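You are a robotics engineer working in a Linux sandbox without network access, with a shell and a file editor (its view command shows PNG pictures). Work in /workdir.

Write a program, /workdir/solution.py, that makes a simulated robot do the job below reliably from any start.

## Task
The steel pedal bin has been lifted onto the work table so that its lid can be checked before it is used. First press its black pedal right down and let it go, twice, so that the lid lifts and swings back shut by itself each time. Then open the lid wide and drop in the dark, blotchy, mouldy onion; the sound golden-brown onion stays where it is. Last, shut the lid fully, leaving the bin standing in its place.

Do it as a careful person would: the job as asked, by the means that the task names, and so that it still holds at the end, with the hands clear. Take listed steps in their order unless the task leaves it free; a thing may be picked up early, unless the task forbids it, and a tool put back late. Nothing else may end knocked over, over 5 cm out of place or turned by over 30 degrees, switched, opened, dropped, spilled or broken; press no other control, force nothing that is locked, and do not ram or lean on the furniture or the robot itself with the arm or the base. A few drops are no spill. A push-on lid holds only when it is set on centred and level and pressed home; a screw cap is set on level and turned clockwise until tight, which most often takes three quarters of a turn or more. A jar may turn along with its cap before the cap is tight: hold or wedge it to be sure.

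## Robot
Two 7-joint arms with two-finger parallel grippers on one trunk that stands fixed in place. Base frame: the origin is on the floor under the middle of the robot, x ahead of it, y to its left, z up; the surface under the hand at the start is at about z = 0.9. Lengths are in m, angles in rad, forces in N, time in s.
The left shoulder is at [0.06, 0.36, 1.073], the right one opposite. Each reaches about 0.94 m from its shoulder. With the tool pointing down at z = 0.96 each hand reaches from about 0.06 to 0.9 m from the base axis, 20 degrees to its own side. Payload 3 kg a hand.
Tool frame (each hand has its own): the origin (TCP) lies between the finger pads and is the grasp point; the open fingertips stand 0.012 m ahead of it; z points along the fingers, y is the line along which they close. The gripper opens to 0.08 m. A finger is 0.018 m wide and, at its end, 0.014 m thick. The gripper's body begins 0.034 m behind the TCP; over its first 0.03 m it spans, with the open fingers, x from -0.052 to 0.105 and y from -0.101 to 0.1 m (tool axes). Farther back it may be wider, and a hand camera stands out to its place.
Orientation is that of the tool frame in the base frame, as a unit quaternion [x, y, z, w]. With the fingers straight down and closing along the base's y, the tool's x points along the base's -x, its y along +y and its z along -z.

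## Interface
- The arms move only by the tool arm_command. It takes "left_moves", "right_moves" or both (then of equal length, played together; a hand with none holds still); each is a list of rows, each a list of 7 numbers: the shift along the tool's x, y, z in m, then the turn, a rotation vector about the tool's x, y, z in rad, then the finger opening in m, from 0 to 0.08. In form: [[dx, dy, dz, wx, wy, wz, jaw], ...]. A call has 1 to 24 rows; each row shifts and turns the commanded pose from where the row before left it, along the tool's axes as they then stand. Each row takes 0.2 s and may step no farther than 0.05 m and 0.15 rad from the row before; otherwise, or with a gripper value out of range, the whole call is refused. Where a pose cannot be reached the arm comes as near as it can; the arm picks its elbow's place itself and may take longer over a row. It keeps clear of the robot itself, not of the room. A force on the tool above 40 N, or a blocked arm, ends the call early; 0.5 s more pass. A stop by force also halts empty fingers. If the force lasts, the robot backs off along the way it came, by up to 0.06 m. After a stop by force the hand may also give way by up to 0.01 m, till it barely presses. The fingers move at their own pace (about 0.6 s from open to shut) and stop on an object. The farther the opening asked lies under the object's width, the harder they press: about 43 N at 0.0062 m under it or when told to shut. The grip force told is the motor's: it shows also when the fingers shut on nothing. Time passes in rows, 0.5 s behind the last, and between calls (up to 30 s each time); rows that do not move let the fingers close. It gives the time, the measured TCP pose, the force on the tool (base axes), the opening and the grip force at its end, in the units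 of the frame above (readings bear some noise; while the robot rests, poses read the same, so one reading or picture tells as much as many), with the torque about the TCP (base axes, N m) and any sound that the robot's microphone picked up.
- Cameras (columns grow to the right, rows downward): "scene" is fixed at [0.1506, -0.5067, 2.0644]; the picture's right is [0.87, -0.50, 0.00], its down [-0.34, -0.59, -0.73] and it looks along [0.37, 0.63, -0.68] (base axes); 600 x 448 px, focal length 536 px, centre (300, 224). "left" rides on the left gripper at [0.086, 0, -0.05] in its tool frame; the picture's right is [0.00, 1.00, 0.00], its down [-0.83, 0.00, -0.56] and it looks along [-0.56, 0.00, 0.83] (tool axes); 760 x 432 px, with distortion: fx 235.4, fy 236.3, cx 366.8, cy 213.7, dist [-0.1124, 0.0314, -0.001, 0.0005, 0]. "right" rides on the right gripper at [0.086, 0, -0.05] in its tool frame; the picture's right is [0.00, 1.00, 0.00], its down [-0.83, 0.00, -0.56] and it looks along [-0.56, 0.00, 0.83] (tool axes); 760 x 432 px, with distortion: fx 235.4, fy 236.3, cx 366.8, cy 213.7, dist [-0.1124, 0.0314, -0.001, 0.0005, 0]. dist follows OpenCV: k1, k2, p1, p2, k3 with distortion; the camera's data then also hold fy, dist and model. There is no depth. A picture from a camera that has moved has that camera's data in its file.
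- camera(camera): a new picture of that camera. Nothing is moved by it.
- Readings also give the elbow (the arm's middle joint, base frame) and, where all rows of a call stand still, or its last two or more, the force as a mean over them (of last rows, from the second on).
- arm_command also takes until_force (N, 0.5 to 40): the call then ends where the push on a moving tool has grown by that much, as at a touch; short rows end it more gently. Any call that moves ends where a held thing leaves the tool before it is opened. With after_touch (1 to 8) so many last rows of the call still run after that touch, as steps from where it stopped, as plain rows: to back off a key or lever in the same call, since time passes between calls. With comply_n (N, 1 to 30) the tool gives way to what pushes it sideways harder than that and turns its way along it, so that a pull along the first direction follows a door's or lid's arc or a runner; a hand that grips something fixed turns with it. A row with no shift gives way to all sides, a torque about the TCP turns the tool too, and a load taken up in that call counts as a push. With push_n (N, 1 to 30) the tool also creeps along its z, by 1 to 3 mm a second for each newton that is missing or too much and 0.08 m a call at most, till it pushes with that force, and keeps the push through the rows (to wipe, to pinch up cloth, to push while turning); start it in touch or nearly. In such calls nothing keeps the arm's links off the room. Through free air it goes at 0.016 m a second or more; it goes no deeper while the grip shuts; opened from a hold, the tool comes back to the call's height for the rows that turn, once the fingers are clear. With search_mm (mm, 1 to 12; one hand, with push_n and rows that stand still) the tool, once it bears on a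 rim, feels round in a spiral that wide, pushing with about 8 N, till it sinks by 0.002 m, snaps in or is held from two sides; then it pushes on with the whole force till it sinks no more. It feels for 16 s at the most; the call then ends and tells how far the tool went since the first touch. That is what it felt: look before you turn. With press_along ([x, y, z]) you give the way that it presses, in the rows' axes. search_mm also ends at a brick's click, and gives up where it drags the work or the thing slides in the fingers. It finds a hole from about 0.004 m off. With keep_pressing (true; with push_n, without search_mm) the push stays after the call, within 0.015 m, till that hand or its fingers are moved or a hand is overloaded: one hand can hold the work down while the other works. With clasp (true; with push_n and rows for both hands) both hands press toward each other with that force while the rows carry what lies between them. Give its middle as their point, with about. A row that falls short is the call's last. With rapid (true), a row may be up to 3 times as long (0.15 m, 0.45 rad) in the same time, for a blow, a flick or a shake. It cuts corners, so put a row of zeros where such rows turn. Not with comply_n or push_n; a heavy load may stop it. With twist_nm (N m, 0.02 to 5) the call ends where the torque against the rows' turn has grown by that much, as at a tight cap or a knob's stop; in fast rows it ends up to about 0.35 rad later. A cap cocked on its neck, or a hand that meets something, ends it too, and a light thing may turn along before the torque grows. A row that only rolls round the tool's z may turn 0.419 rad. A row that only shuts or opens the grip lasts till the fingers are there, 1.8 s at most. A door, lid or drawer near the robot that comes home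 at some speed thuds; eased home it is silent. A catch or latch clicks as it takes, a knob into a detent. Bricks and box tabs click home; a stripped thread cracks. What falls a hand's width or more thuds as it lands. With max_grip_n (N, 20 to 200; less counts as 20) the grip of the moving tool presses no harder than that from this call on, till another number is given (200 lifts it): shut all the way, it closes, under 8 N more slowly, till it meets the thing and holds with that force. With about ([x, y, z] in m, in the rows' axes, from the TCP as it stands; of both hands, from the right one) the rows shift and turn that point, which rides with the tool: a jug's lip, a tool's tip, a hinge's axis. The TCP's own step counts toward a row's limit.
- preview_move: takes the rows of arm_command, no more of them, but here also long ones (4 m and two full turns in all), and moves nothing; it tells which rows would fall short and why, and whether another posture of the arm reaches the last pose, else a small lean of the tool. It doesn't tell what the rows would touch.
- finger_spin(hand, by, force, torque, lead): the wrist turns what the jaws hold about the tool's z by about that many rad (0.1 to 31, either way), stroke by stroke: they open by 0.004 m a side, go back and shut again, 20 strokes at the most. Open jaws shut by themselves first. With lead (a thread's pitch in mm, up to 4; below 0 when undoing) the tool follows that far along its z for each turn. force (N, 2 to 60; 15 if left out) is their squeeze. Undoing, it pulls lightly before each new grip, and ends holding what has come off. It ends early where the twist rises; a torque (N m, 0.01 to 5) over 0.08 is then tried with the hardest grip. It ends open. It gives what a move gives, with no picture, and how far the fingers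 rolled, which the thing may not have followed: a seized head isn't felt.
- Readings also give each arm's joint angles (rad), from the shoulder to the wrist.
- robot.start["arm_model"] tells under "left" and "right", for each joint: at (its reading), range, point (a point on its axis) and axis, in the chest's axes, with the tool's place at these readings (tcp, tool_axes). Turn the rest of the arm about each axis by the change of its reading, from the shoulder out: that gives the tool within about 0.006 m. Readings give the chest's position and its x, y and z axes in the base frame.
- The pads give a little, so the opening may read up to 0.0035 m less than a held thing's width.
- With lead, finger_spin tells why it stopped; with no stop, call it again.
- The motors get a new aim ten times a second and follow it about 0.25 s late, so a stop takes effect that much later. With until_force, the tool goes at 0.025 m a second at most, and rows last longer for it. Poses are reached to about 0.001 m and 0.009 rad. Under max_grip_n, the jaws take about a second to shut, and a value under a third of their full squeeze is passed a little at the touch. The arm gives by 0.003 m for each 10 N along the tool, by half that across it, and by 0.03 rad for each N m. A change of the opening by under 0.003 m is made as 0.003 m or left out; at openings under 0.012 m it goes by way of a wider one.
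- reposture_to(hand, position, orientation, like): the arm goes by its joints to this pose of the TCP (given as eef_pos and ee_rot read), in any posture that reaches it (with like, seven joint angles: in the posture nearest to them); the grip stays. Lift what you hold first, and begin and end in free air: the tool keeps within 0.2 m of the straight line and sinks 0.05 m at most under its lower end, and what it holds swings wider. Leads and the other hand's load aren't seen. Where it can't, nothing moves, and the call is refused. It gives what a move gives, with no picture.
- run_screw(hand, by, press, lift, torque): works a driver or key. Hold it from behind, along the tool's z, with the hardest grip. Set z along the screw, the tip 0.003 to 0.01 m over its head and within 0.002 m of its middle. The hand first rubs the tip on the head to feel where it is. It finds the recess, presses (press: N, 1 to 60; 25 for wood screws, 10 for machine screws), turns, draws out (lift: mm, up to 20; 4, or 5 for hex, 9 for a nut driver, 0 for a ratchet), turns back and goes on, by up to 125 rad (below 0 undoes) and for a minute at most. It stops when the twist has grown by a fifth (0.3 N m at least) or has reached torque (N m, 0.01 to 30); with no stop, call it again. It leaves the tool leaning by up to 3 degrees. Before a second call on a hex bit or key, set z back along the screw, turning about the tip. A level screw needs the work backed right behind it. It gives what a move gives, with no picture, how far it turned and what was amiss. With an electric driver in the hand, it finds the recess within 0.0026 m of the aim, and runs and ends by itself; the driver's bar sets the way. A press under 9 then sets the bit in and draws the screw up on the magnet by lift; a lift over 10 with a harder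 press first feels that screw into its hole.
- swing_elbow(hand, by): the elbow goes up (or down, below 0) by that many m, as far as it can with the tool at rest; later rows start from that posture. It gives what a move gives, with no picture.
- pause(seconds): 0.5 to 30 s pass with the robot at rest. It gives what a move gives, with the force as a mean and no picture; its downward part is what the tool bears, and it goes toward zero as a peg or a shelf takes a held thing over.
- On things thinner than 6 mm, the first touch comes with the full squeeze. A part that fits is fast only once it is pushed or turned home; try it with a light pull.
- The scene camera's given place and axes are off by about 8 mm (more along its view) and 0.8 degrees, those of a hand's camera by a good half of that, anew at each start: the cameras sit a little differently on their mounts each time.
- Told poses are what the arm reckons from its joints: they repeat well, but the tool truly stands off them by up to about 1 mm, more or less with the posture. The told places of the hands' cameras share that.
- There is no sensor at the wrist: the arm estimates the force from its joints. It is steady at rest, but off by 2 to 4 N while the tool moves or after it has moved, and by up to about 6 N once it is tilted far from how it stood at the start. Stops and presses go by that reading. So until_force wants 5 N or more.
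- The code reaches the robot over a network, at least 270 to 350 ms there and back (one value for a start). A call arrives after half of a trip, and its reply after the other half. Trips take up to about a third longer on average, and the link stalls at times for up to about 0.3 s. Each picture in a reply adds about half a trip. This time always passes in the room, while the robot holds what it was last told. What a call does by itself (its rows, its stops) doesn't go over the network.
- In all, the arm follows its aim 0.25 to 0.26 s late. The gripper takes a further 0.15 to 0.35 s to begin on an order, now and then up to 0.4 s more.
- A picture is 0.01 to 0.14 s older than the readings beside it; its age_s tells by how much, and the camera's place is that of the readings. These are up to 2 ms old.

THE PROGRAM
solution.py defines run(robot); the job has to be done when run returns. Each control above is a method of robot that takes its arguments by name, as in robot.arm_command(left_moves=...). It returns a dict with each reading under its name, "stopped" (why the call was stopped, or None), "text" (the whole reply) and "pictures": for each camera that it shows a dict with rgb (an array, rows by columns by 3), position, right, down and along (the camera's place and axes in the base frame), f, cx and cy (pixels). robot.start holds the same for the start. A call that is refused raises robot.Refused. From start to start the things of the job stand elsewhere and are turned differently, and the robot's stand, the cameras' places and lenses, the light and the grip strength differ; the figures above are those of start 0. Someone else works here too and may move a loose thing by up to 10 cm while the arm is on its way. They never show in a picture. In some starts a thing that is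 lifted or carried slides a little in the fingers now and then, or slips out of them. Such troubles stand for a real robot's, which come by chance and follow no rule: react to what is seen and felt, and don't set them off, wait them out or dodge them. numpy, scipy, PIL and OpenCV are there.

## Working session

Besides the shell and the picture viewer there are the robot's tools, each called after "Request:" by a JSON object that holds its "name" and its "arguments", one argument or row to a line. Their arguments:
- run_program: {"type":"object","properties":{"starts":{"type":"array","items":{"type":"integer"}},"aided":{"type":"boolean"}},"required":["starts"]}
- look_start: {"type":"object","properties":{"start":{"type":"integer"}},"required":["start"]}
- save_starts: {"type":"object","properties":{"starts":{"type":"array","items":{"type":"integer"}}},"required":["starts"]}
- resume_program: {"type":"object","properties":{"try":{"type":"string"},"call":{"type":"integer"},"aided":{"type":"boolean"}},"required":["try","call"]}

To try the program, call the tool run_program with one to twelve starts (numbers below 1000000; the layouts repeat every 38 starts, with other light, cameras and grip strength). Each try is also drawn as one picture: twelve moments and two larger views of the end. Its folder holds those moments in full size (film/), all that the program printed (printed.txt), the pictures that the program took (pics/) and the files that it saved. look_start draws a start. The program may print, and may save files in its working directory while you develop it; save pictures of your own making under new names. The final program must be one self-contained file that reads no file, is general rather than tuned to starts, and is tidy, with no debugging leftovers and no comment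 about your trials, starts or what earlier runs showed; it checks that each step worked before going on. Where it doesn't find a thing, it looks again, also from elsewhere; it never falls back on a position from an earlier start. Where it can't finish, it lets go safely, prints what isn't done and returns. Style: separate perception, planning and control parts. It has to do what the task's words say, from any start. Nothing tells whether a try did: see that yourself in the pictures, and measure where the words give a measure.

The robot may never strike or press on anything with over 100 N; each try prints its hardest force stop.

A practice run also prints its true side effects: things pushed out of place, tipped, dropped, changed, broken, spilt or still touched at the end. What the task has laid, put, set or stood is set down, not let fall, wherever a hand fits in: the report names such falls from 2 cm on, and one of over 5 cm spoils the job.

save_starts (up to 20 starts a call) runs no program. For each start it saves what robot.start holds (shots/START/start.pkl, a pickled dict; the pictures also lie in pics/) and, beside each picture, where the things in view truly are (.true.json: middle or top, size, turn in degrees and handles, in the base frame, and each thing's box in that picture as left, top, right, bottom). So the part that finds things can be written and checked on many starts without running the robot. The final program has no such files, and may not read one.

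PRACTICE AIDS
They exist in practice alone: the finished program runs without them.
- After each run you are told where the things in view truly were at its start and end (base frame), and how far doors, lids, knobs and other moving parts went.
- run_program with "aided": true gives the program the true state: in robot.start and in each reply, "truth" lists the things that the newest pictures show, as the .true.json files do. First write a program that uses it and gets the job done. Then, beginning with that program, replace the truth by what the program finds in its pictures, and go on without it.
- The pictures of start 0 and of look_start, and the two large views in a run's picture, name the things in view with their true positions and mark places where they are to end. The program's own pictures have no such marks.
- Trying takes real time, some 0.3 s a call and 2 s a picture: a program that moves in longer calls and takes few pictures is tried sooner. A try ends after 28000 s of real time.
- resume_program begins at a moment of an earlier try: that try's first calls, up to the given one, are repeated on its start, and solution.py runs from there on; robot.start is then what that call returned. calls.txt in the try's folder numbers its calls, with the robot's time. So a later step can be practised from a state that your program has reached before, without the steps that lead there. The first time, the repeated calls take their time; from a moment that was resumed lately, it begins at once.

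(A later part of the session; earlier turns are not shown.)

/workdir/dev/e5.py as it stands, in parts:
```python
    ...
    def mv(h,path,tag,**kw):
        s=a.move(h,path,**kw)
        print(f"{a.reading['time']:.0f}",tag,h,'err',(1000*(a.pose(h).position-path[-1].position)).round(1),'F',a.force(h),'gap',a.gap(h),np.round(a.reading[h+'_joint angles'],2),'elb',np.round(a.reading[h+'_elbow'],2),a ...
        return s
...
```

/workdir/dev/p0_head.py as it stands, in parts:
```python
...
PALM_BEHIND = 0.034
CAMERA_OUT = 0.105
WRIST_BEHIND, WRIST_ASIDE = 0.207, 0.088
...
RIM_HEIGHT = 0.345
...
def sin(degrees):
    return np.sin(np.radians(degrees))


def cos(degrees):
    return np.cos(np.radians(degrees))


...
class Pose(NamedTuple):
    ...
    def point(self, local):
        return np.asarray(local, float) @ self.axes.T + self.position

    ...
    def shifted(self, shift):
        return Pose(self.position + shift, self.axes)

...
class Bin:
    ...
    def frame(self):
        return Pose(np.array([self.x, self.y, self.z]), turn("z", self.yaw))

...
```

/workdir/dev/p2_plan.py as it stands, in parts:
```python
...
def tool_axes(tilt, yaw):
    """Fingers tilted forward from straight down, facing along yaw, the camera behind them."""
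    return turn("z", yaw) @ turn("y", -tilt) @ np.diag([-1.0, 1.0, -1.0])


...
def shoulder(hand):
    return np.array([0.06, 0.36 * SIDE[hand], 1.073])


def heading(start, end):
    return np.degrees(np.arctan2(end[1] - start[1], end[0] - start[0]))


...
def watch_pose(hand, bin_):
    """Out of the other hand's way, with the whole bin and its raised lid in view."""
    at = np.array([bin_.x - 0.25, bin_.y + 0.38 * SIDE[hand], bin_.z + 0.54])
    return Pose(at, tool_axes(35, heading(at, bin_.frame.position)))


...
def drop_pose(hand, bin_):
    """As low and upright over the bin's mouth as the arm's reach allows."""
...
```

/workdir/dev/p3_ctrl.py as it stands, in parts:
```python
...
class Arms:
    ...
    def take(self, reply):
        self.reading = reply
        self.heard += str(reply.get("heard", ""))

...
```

View /workdir/dev/m1.png

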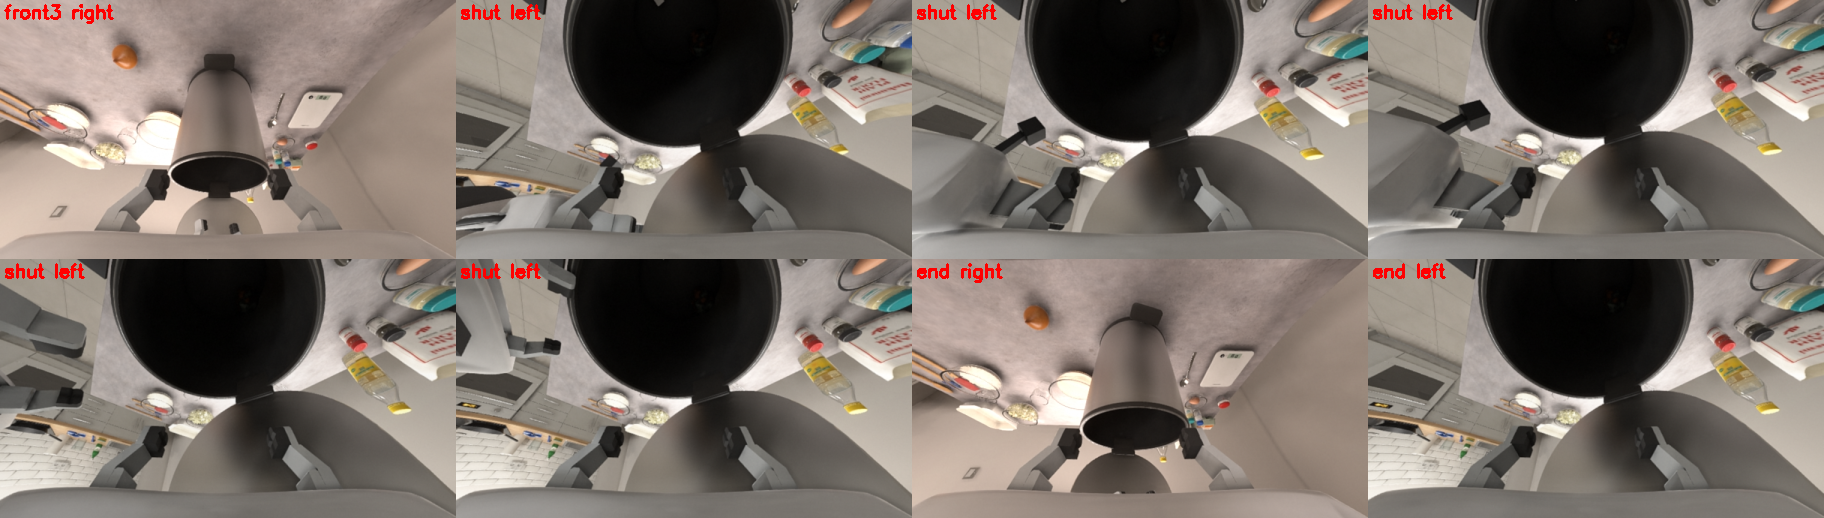

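```bash
cd /workdir; ls; ls dev runs; cat dev/p0_head.py; cat dev/p2_plan.py
```

```text
dev
pics
runs
shots
solution.py
start0
dev:
cam.py
e1.py
e2.py
e3.py
e4.py
e5.py
lib.py
m1.png
m2.png
mont.py
p0_head.py
p2_plan.py
p3_ctrl.py
show.py

runs:
002_start1
003_start1
004_start2
005_start2
006_start1
006_start3
007_start1
008_start1
009_start3
009_start9
"""Pedal bin: work the pedal twice, open the lid, bin the mouldy onion, shut the lid.

Parts: known shapes, perception, planning, control, and the job's steps.
Lengths are in m; angles are in degrees unless a name says otherwise.
"""
from dataclasses import dataclass
from typing import NamedTuple

import cv2
import numpy as np
from scipy.optimize import least_squares
from scipy.spatial.transform import Rotation

# --------------------------------------------------------------------------------------
# Known shapes
# --------------------------------------------------------------------------------------

SIDE = {"left": 1.0, "right": -1.0}
OTHER = {"left": "right", "right": "left"}
TABLE_Z = 0.9

# Tool frame: the fingers point along z and close along y; the camera stands out along x.
JAW_OPEN = 0.08
TIP_AHEAD = 0.012
FINGER_HALF_WIDTH = 0.009
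PALM_BEHIND = 0.034
CAMERA_OUT = 0.105
WRIST_BEHIND, WRIST_ASIDE = 0.207, 0.088

# Bin frame: the origin is under the bin's middle, x runs from the pedal to the hinge, z is up.
BIN_RADIUS = 0.125
RIM_HEIGHT = 0.345
HINGE = np.array([0.125, 0.0, 0.349])
PEDAL_FRONT, PEDAL_BACK, PEDAL_HALF_WIDTH = -0.178, -0.130, 0.045
PEDAL_TOP, PEDAL_THICKNESS = 0.044, 0.010
PEDAL_TRAVEL = 0.030

# Lid frame: u runs from the hinge to the tab, v to the bin's left, w out of the lid's top.
LID_UNDERSIDE, LID_SHOULDER = -0.004, 0.007
TAB_ROOT, TAB_END, TAB_HALF_WIDTH, TAB_THICKNESS = 0.251, 0.275, 0.034, 0.004
LID_WIDE = 94.0

ONION_RADIUS = 0.0365
ONION_MIDDLE = 0.034


def sin(degrees):
    return np.sin(np.radians(degrees))


def cos(degrees):
    return np.cos(np.radians(degrees))


def turn(axis, degrees):
    return Rotation.from_euler(axis, degrees, degrees=True).as_matrix()


def unit(vectors):
    return vectors / np.linalg.norm(vectors, axis=-1, keepdims=True)


def stack(x, y, z):
    return np.stack(np.broadcast_arrays(x, y, z), axis=-1).astype(float)


class Pose(NamedTuple):
    position: np.ndarray
    axes: np.ndarray

    def point(self, local):
        return np.asarray(local, float) @ self.axes.T + self.position

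    def local(self, points):
        return (np.asarray(points, float) - self.position) @ self.axes

    def shifted(self, shift):
        return Pose(self.position + shift, self.axes)

    def backed(self, distance):
        return self.shifted(-distance * self.axes[:, 2])


@dataclass(frozen=True)
class Bin:
    x: float
    y: float
    z: float
    yaw: float

    @property
    def frame(self):
        return Pose(np.array([self.x, self.y, self.z]), turn("z", self.yaw))

    def lid(self, angle):
        """The lid's frame (u, v, w) when it stands open by this angle."""
        axes = self.frame.axes @ turn("y", angle) @ np.diag([-1.0, 1.0, 1.0])
        return Pose(self.frame.point(HINGE), axes)


# --------------------------------------------------------------------------------------
# Planning
# --------------------------------------------------------------------------------------

def tool_axes(tilt, yaw):
    """Fingers tilted forward from straight down, facing along yaw, the camera behind them."""
    return turn("z", yaw) @ turn("y", -tilt) @ np.diag([-1.0, 1.0, -1.0])


def pose_with(tool_point, at, axes):
    """The pose that puts a point of the tool at a place."""
    return Pose(at - axes @ tool_point, axes)


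def shoulder(hand):
    return np.array([0.06, 0.36 * SIDE[hand], 1.073])


def heading(start, end):
    return np.degrees(np.arctan2(end[1] - start[1], end[0] - start[0]))


def survey_pose(hand, attempt):
    """High and drawn back, looking over the table; each attempt looks from elsewhere."""
    x, y, z, tilt, inward = [(0.28, 0.26, 1.42, 20, 20), (0.33, 0.36, 1.48, 5, 5),
                             (0.36, 0.22, 1.46, 30, -10)][attempt % 3]
    return Pose(np.array([x, y * SIDE[hand], z]), tool_axes(tilt, -inward * SIDE[hand]))


def watch_pose(hand, bin_):
    """Out of the other hand's way, with the whole bin and its raised lid in view."""
    at = np.array([bin_.x - 0.25, bin_.y + 0.38 * SIDE[hand], bin_.z + 0.54])
    return Pose(at, tool_axes(35, heading(at, bin_.frame.position)))


def front_pose(bin_):
    """Before the bin, with both the tab and the pedal in view."""
    return Pose(bin_.frame.point([-0.24, 0, 0.44]), tool_axes(15, bin_.yaw))


def pedal_pose(bin_, height):
    """Shut fingertips at a height over the pedal, leaning so that the wrist clears the bin."""
    at = bin_.frame.point([PEDAL_FRONT + 0.016, 0, PEDAL_TOP + height])
    return pose_with([FINGER_HALF_WIDTH, 0, TIP_AHEAD], at, tool_axes(20, bin_.yaw))


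def lift_pose(hand, bin_, angle, u, aside, w, dip):
    """The shut fingertips' upper edge at a point of the lid, pointing down by dip."""
    at = bin_.lid(angle).point([u, aside * SIDE[hand], w])
    return pose_with([-FINGER_HALF_WIDTH, 0, TIP_AHEAD], at, tool_axes(90 - dip, bin_.yaw))


def under_tab_path(hand, bin_):
    return [lift_pose(hand, bin_, 0, u, 0, -0.018, 30) for u in (TAB_END + 0.035, TAB_ROOT + 0.008)]


def lid_opening_path(hand, bin_):
    """Up by the tab; once the lid is steep, down its underside to stay within reach."""
    tab = TAB_ROOT + 0.009
    by_tab = [(angle, tab, 0, 0, dip) for angle, dip in
              [(0, 30), (10, 30), (20, 25), (30, 20), (40, 15), (50, 8), (60, 0)]]
    by_underside = [(angle, u, aside, LID_UNDERSIDE, 0) for angle, u, aside in
                    [(64, 0.25, 0), (68, 0.23, 0), (74, 0.21, 0.015), (82, 0.2, 0.03),
                     (LID_WIDE - 2, 0.2, 0.03)]]
    return [lift_pose(hand, bin_, *key) for key in by_tab + by_underside]


def beside_lid_pose(hand, bin_):
    """Over the rim on the hand's side, clear of the open lid."""
    at = bin_.frame.point([-0.08, 0.16 * SIDE[hand], 0.54])
    return Pose(at, tool_axes(60, bin_.yaw - 25 * SIDE[hand]))


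def straddle_pose(hand, bin_, angle, u, aside, slant, w=LID_UNDERSIDE, dip=0.0):
    """Open jaws, slanted in from the hand's side, the inner fingertip at a point of the lid."""
    at = bin_.lid(angle).point([u, aside * SIDE[hand], w])
    fingertip = [-FINGER_HALF_WIDTH, -SIDE[hand] * JAW_OPEN / 2, TIP_AHEAD]
    return pose_with(fingertip, at, tool_axes(90 - dip, bin_.yaw - slant * SIDE[hand]))


def hook_pose(hand, bin_, angle):
    """Astride the side of the upright lid, touching it with neither finger."""
    return straddle_pose(hand, bin_, angle, 0.134, 0.070, 55, LID_UNDERSIDE - 0.022)


def lid_pulling_path(hand, bin_):
    """The outer finger draws the lid past its balance, and it sinks onto the inner one."""
    return [straddle_pose(hand, bin_, angle, 0.136 / sin(angle), 0.070, 55) for angle in (70, 48)]


def lid_lowering_path(hand, bin_):
    """The inner finger slides out to the tab and bears the lid down to the rim."""
    tab = TAB_ROOT + 0.010
    near = np.linalg.norm(bin_.frame.position[:2] - shoulder(hand)[:2]) < 0.62
    dip = 25 if near else 5
    keys = [(46, 0.200, 0.068, 35), (44, 0.222, 0.040, 17), (42, 0.236, 0.018, 5),
            (38, tab, 0.014, 0), (30, tab, 0.012, 0, 0, dip * 0.4), (20, tab, 0.012, 0, 0, dip * 0.8),
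            (10, tab, 0.012, 0, 0, dip), (0, tab, 0.012, 0, 0.015, dip), (0, tab, 0.012, 0, -0.018, dip),
            (0, tab + 0.05, 0.012, 0, -0.018, dip)]
    return [straddle_pose(hand, bin_, *key) for key in keys]


def hand_outline():
    """Points (tool frame) round the open fingers, the gripper, its camera and the wrist."""
    boxes = [((-0.01, 0.01), (-0.056, 0.056), (-PALM_BEHIND, TIP_AHEAD)),
             ((-0.032, 0.032), (-0.102, 0.102), (-0.1, -PALM_BEHIND)),
             ((-0.052, CAMERA_OUT), (-0.03, 0.03), (-0.1, -PALM_BEHIND)),
             ((-0.05, 0.05), (-0.05, 0.05), (-0.29, -0.1))]
    grids = [np.meshgrid(*[np.linspace(low, high, 5) for low, high in box]) for box in boxes]
    return np.vstack([stack(*grid).reshape(-1, 3) for grid in grids])


def grasp_pose(hand, onion, bin_, others):
    """The most natural grasp from above that keeps the hand off the bin and the other things."""
    outline = hand_outline()
    natural = heading(shoulder(hand), onion)

    def cost(pose, tilt, swing):
        points = pose.point(outline)
        room = np.linalg.norm(bin_.frame.local(points)[:, :2], axis=1).min() - BIN_RADIUS
        for other in others:
            room = min(room, np.linalg.norm(points - other, axis=1).min() - ONION_RADIUS)
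        return max(0.0, 0.05 - room) * 5000 + abs(swing) * 0.2 + tilt

    options = []
    for tilt in (0, 10, 20):
        for swing in range(-100, 101, 10):
            pose = Pose(onion, tool_axes(tilt, natural + swing)).backed(0.010)
            options.append((cost(pose, tilt, swing), pose))
    return min(options, key=lambda option: option[0])[1]


def drop_pose(hand, bin_):
    """As low and upright over the bin's mouth as the arm's reach allows."""
    yaw = heading(shoulder(hand), bin_.frame.position)
    for tilt in range(10, 61, 5):
        camera_dip = CAMERA_OUT * sin(tilt) - PALM_BEHIND * cos(tilt)
        at = bin_.frame.point([-0.02, 0, RIM_HEIGHT + 0.025 + camera_dip])
        pose = Pose(at, tool_axes(tilt, yaw))
        wrist = pose.point([WRIST_ASIDE, 0, -WRIST_BEHIND])
        if np.linalg.norm(wrist - shoulder(hand)) < 0.67:
            break
    return pose
```

```bash
cd /workdir; cat dev/p3_ctrl.py; cat dev/e5.py; cat dev/show.py dev/cam.py dev/mont.py
```

```text
# --------------------------------------------------------------------------------------
# Control
# --------------------------------------------------------------------------------------

class Arms:
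    """Turns poses into rows and keeps track of what each hand was last told."""

    MAX_ROWS = 24
    MAX_TURN_RAD = 0.12

    def __init__(self, robot):
        self.robot = robot
        self.reading = robot.start
        self.aim = {hand: self.pose(hand) for hand in SIDE}
        self.jaw = {hand: JAW_OPEN for hand in SIDE}
        self.heard = ""

    def pose(self, hand):
        return Pose(np.array(self.reading[f"{hand}_eef_pos"], float),
                    Rotation.from_quat(self.reading[f"{hand}_ee_rot"]).as_matrix())

    def gap(self, hand):
        return self.reading[f"{hand}_finger_gap"]

    def force(self, hand):
        return np.array(self.reading[f"{hand}_contact_force"], float)

    def rows(self, hand, path, step, max_turn=MAX_TURN_RAD):
        """Rows along a path, each with the pose that it leads to."""
        position, axes = self.aim[hand]
        rows = []
        for goal in path:
            shift = goal.position - position
            spin = Rotation.from_matrix(axes.T @ goal.axes).as_rotvec()
            count = max(1, int(np.ceil(max(np.linalg.norm(shift) / step,
                                           np.linalg.norm(spin) / max_turn))))
            for _ in range(count):
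                row = [*(axes.T @ shift / count), *(spin / count), self.jaw[hand]]
                position = position + shift / count
                axes = axes @ Rotation.from_rotvec(spin / count).as_matrix()
                rows.append(([float(value) for value in row], Pose(position, axes)))
        return rows

    def play(self, rows, **options):
        """Play each hand's rows together; return why they were stopped, or None."""
        length = max(len(own) for own in rows.values())
        for hand, own in rows.items():
            own += [([0.0] * 6 + [self.jaw[hand]], own[-1][1])] * (length - len(own))
        self.heard = ""
        for first in range(0, length, self.MAX_ROWS):
            part = {hand: own[first:first + self.MAX_ROWS] for hand, own in rows.items()}
            moves = {f"{hand}_moves": [row for row, _ in own] for hand, own in part.items()}
            self.take(self.robot.arm_command(**moves, **options))
            for hand, own in part.items():
                self.aim[hand] = self.pose(hand) if self.reading["stopped"] else own[-1][1]
            if self.reading["stopped"]:
                return self.reading["stopped"]
        return None

    def take(self, reply):
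        self.reading = reply
        self.heard += str(reply.get("heard", ""))

    def move(self, hand, path, step=0.04, **options):
        return self.play({hand: self.rows(hand, path, step)}, **options)

    def move_both(self, paths):
        return self.play({hand: self.rows(hand, path, 0.04) for hand, path in paths.items()})

    def set_jaw(self, hand, opening, **options):
        self.jaw[hand] = opening
        return self.move(hand, [self.aim[hand]], **options)

    def reposture(self, hand, pose):
        self.take(self.robot.reposture_to(
            hand=hand, position=pose.position.tolist(),
            orientation=Rotation.from_matrix(pose.axes).as_quat().tolist(),
            like=self.robot.start[f"{hand}_joint angles"]))
        self.aim[hand] = self.pose(hand)

    def wait(self, seconds):
        self.take(self.robot.pause(seconds=seconds))


import pickle
np.set_printoptions(precision=4, suppress=True, linewidth=200)
FORCE_HAND=None
def run(robot):
    a=Arms(robot); S={'truth':robot.start['truth']}; log=[]
    def T(n): return [x for x in S['truth'] if x['name']==n][0]
    def look(cam,tag):
        o=robot.camera(camera=cam)
        old={x['name']:x for x in S['truth']}; old.update({x['name']:x for x in o['truth']}); S['truth']=list(old.values())
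        log.append(dict(tag=tag,cam=cam,pic=o['pictures'][cam],truth=S['truth'],reading={k:v for k,v in a.reading.items() if k not in('pictures','truth')}))
        b=T('pedal bin'); print('   look',tag,cam,'lid',T('pedal bin lid')['now'],'ped',T('pedal')['now'],b['centre'][:2],b['yaw'],b['tilt'],T('mouldy onion')['centre'])
    def mv(h,path,tag,**kw):
        s=a.move(h,path,**kw)
        print(f"{a.reading['time']:.0f}",tag,h,'err',(1000*(a.pose(h).position-path[-1].position)).round(1),'F',a.force(h),'gap',a.gap(h),np.round(a.reading[h+'_joint angles'],2),'elb',np.round(a.reading[h+'_elbow'],2),a.heard,s or '')
        return s
    try:
        c=T('pedal bin'); b=Bin(c['centre'][0],c['centre'][1],0.9,c['yaw']+90)
        w=FORCE_HAND or ('left' if b.y>0.01 else 'right'); o=OTHER[w]
        a.move_both({h:[survey_pose(h,0)] for h in SIDE}); look('left','survey'); look('right','survey')
        a.move_both({w:[front_pose(b)],o:[watch_pose(o,b)]}); look(w,'front'); look(o,'watch')
        a.jaw[w]=0
        mv(w,[pedal_pose(b,0.14).shifted(b.frame.axes[:,0]*-0.06)],'low'); look(w,'low')
        mv(w,[pedal_pose(b,0.015)],'above')
        for k in range(2):
            rows=a.rows(w,[pedal_pose(b,-0.027)],0.004); a.play({w:rows},until_force=30)
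            mv(w,[pedal_pose(b,-0.037)],'press',step=0.0015,until_force=20); print('   z',a.pose(w).position[2])
            if k==0: look(o,'pressed')
            mv(w,[pedal_pose(b,0.015)],'release',step=0.006)
            look(o,'released')
        mv(w,[pedal_pose(b,0.14).shifted(b.frame.axes[:,0]*-0.06),front_pose(b)],'front'); 
        p=under_tab_path(w,b); mv(w,p[:1],'pre'); mv(w,p[1:],'under',step=0.012)
        p=lid_opening_path(w,b); mv(w,p[:4],'lift',step=0.016); look(o,'lift'); mv(w,p[4:],'open',step=0.014)
        mv(w,[p[-1].backed(0.06),beside_lid_pose(w,b),watch_pose(w,b)],'back'); look(o,'open')
        a.jaw[w]=0.08
        a.reposture(w,watch_pose(w,b)); mv(w,[watch_pose(w,b)],'repost'); look(w,'open')
        on=np.array(T('mouldy onion')['centre']); on[2]=0.9+ONION_MIDDLE
        k='left'; g=grasp_pose(k,on,b,[])
        mv(k,[g.backed(0.30),g.backed(0.22)],'high'); look(k,'high')
        mv(k,[g.backed(0.09)],'hover'); look(k,'hover')
        on=np.array(T('mouldy onion')['centre']); on[2]=0.9+ONION_MIDDLE; g=grasp_pose(k,on,b,[])
        mv(k,[g.backed(0.09),g.backed(0.05)],'near'); 
        mv(k,[g],'down',until_force=8); look(k,'down')
        a.jaw[k]=0; mv(k,[a.aim[k]],'grip',max_grip_n=30); print(a.reading[k+'_grasp_force'])
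        d=drop_pose(k,b); up=Pose(np.array([*g.position[:2],1.35]),g.axes)
        mv(k,[up],'up'); 
        mv(k,[Pose(np.array([*d.position[:2],1.35]),d.axes),d],'drop')
        a.jaw[k]=0.08; mv(k,[a.aim[k]],'let go')
        mv(k,[Pose(np.array([*d.position[:2],1.36]),d.axes),watch_pose(k,b)],'park')
        mv(w,[front_pose(b)],'front'); look(w,'front3')
        h=hook_pose(w,b,94)
        mv(w,[beside_lid_pose(w,b),h.backed(0.09)],'prehook')
        mv(w,[h],'hook',step=0.012)
        mv(w,lid_pulling_path(w,b),'pull',step=0.01); look(o,'shut')
        p=lid_lowering_path(w,b)
        for i in range(0,8,2):
            mv(w,p[i:i+2],'shut%d'%i,step=0.012); look(o,'shut')
        mv(w,p[8:9],'home',step=0.004)
        mv(w,[p[9],Pose(b.frame.point([-0.24,0.05*SIDE[w],0.53]),p[9].axes)],'off')
        a.reposture(w,front_pose(b).shifted([0,0,0.08])); mv(w,[front_pose(b)],'front'); look(w,'end'); look(o,'end')
        mv(o,[watch_pose(o,b).shifted([0.0,0,0.5])],'short'); print(a.reading['stopped'],[l for l in a.reading['text'].split('\n') if 'reach' in l or 'short' in l or 'command' in l])
    finally:
        pass
        pickle.dump(log,open('log.pkl','wb'))
import sys,pickle,cv2; sys.path.insert(0,'dev')
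from mont import mont
log=pickle.load(open(sys.argv[1]+'/log.pkl','rb')); tags=sys.argv[2].split(',')
sel=[l for l in log if l['tag'] in tags]
mont([l['pic']['rgb'][:,:,::-1].copy() for l in sel],'dev/m1.png',int(sys.argv[3]),float(sys.argv[4]),[l['tag']+' '+l['cam'] for l in sel])
import json, cv2, numpy as np
def load(f):
    d=json.load(open(f[:-4]+'.json')); d={k:(np.array(v) if isinstance(v,list) else v) for k,v in d.items()}
    d['rgb']=cv2.imread(f)[:,:,::-1].copy(); return d
def proj(c,P):
    P=np.asarray(P,float); q=(P-c['position'])@np.array([c['right'],c['down'],c['along']]).T
    x=q[...,0]/q[...,2]; y=q[...,1]/q[...,2]
    if 'dist' in c:
        k1,k2,p1,p2,k3=c['dist']; r=x*x+y*y; s=1+k1*r+k2*r*r+k3*r**3
        x,y=x*s+2*p1*x*y+p2*(r+2*x*x), y*s+p1*(r+2*y*y)+2*p2*x*y
    return np.stack([c['f']*x+c['cx'],c.get('fy',c['f'])*y+c['cy']],-1)
def ortho(c,o,u,v,w,h,res,grid=0.01):
    a,b=np.meshgrid(np.arange(int(w/res))*res,np.arange(int(h/res))*res)
    P=np.array(o)+a[...,None]*np.array(u)+b[...,None]*np.array(v)
    m=proj(c,P).astype(np.float32)
    im=cv2.remap(c['rgb'][:,:,::-1],m[...,0],m[...,1],cv2.INTER_CUBIC)
    if grid:
        ov=im.copy()
        for k in range(int(w/grid)+1): cv2.line(ov,(round(k*grid/res),0),(round(k*grid/res),9999),(0,0,255) if k%5==0 else (0,255,0),1)
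        for k in range(int(h/grid)+1): cv2.line(ov,(0,round(k*grid/res)),(9999,round(k*grid/res)),(0,0,255) if k%5==0 else (0,255,0),1)
        im=cv2.addWeighted(im,0.75,ov,0.25,0)
    return im
import sys, cv2, numpy as np
def mont(files, out, cols=4, scale=1.0, labels=None):
    ims=[cv2.imread(f) if isinstance(f,str) else f for f in files]
    ims=[cv2.resize(i,None,fx=scale,fy=scale,interpolation=cv2.INTER_AREA if scale<1 else cv2.INTER_CUBIC) for i in ims]
    h=max(i.shape[0] for i in ims); w=max(i.shape[1] for i in ims)
    rows=(len(ims)+cols-1)//cols
    M=np.zeros((rows*h,cols*w,3),np.uint8)
    for k,i in enumerate(ims):
        r,c=divmod(k,cols); M[r*h:r*h+i.shape[0],c*w:c*w+i.shape[1]]=i
        if labels: cv2.putText(M,str(labels[k]),(c*w+4,r*h+18),0,0.6,(0,0,255),2)
    cv2.imwrite(out,M)
```

```bash
cd /workdir; python3 - <<'EOF'
s=open('dev/p3_ctrl.py').read()
old=s[s.index('            self.take(self.robot.arm_command(**moves'):s.index('    def take(')]
new='''            self.take(self.robot.arm_command(**moves, **options))
            trouble = self.reading["stopped"]
            if not trouble and not all(self.is_at(hand, own[-1][1]) for hand, own in part.items()):
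                trouble = "out of reach"
            for hand, own in part.items():
                self.aim[hand] = self.pose(hand) if trouble else own[-1][1]
            if trouble:
                return trouble
        return None

    def is_at(self, hand, goal):
        pose = self.pose(hand)
        off_turn = Rotation.from_matrix(pose.axes.T @ goal.axes).magnitude()
        return (np.linalg.norm(pose.position - goal.position) < 0.015 and off_turn < 0.08
                and "out of reach" not in self.reading["text"])

'''
s=s.replace(old,new); open('dev/p3_ctrl.py','w').write(s)

s=open('dev/p2_plan.py').read()
s=s[:s.index('def drop_pose')]+'''def drop_path(hand, bin_):
    """Over the rim and into the bin's mouth, as low and upright as the arm's reach allows."""
    yaw = heading(shoulder(hand), bin_.frame.position)
    for tilt in range(10, 66, 5):
        camera_dip = CAMERA_OUT * sin(tilt) - PALM_BEHIND * cos(tilt)
        low, high = [Pose(bin_.frame.point([-0.02, 0, RIM_HEIGHT + height]), tool_axes(tilt, yaw))
                     for height in (0.025 + camera_dip, max(0.075, 0.035 + camera_dip))]
        wrist = high.point([WRIST_ASIDE, 0, -WRIST_BEHIND])
        if np.linalg.norm(wrist - shoulder(hand)) < 0.66:
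            break
    return [high, low]


'''
open('dev/p2_plan.py','w').write(s)

s=open('dev/e5.py').read()
s=s.replace("""d=drop_pose(k,b); up=Pose(np.array([*g.position[:2],1.35]),g.axes)""","""d=drop_path(k,b); up=Pose(np.array([*g.position[:2],d[0].position[2]]),g.axes)""")
s=s.replace("mv(k,[Pose(np.array([*d.position[:2],1.35]),d.axes),d],'drop')","mv(k,d,'drop')")
s=s.replace("mv(k,[Pose(np.array([*d.position[:2],1.36]),d.axes),watch_pose(k,b)],'park')","mv(k,[d[0],watch_pose(k,b)],'park')")
s=s[:s.index("        mv(o,[watch_pose(o,b).shifted([0.0,0,0.5])]")]+s[s.index("    finally:"):]
open('dev/e5.py','w').write(s)
EOF
cat dev/p0_head.py dev/p2_plan.py dev/p3_ctrl.py dev/e5.py > solution.py; python3 -c "import solution"
```

```text
(no output)
```

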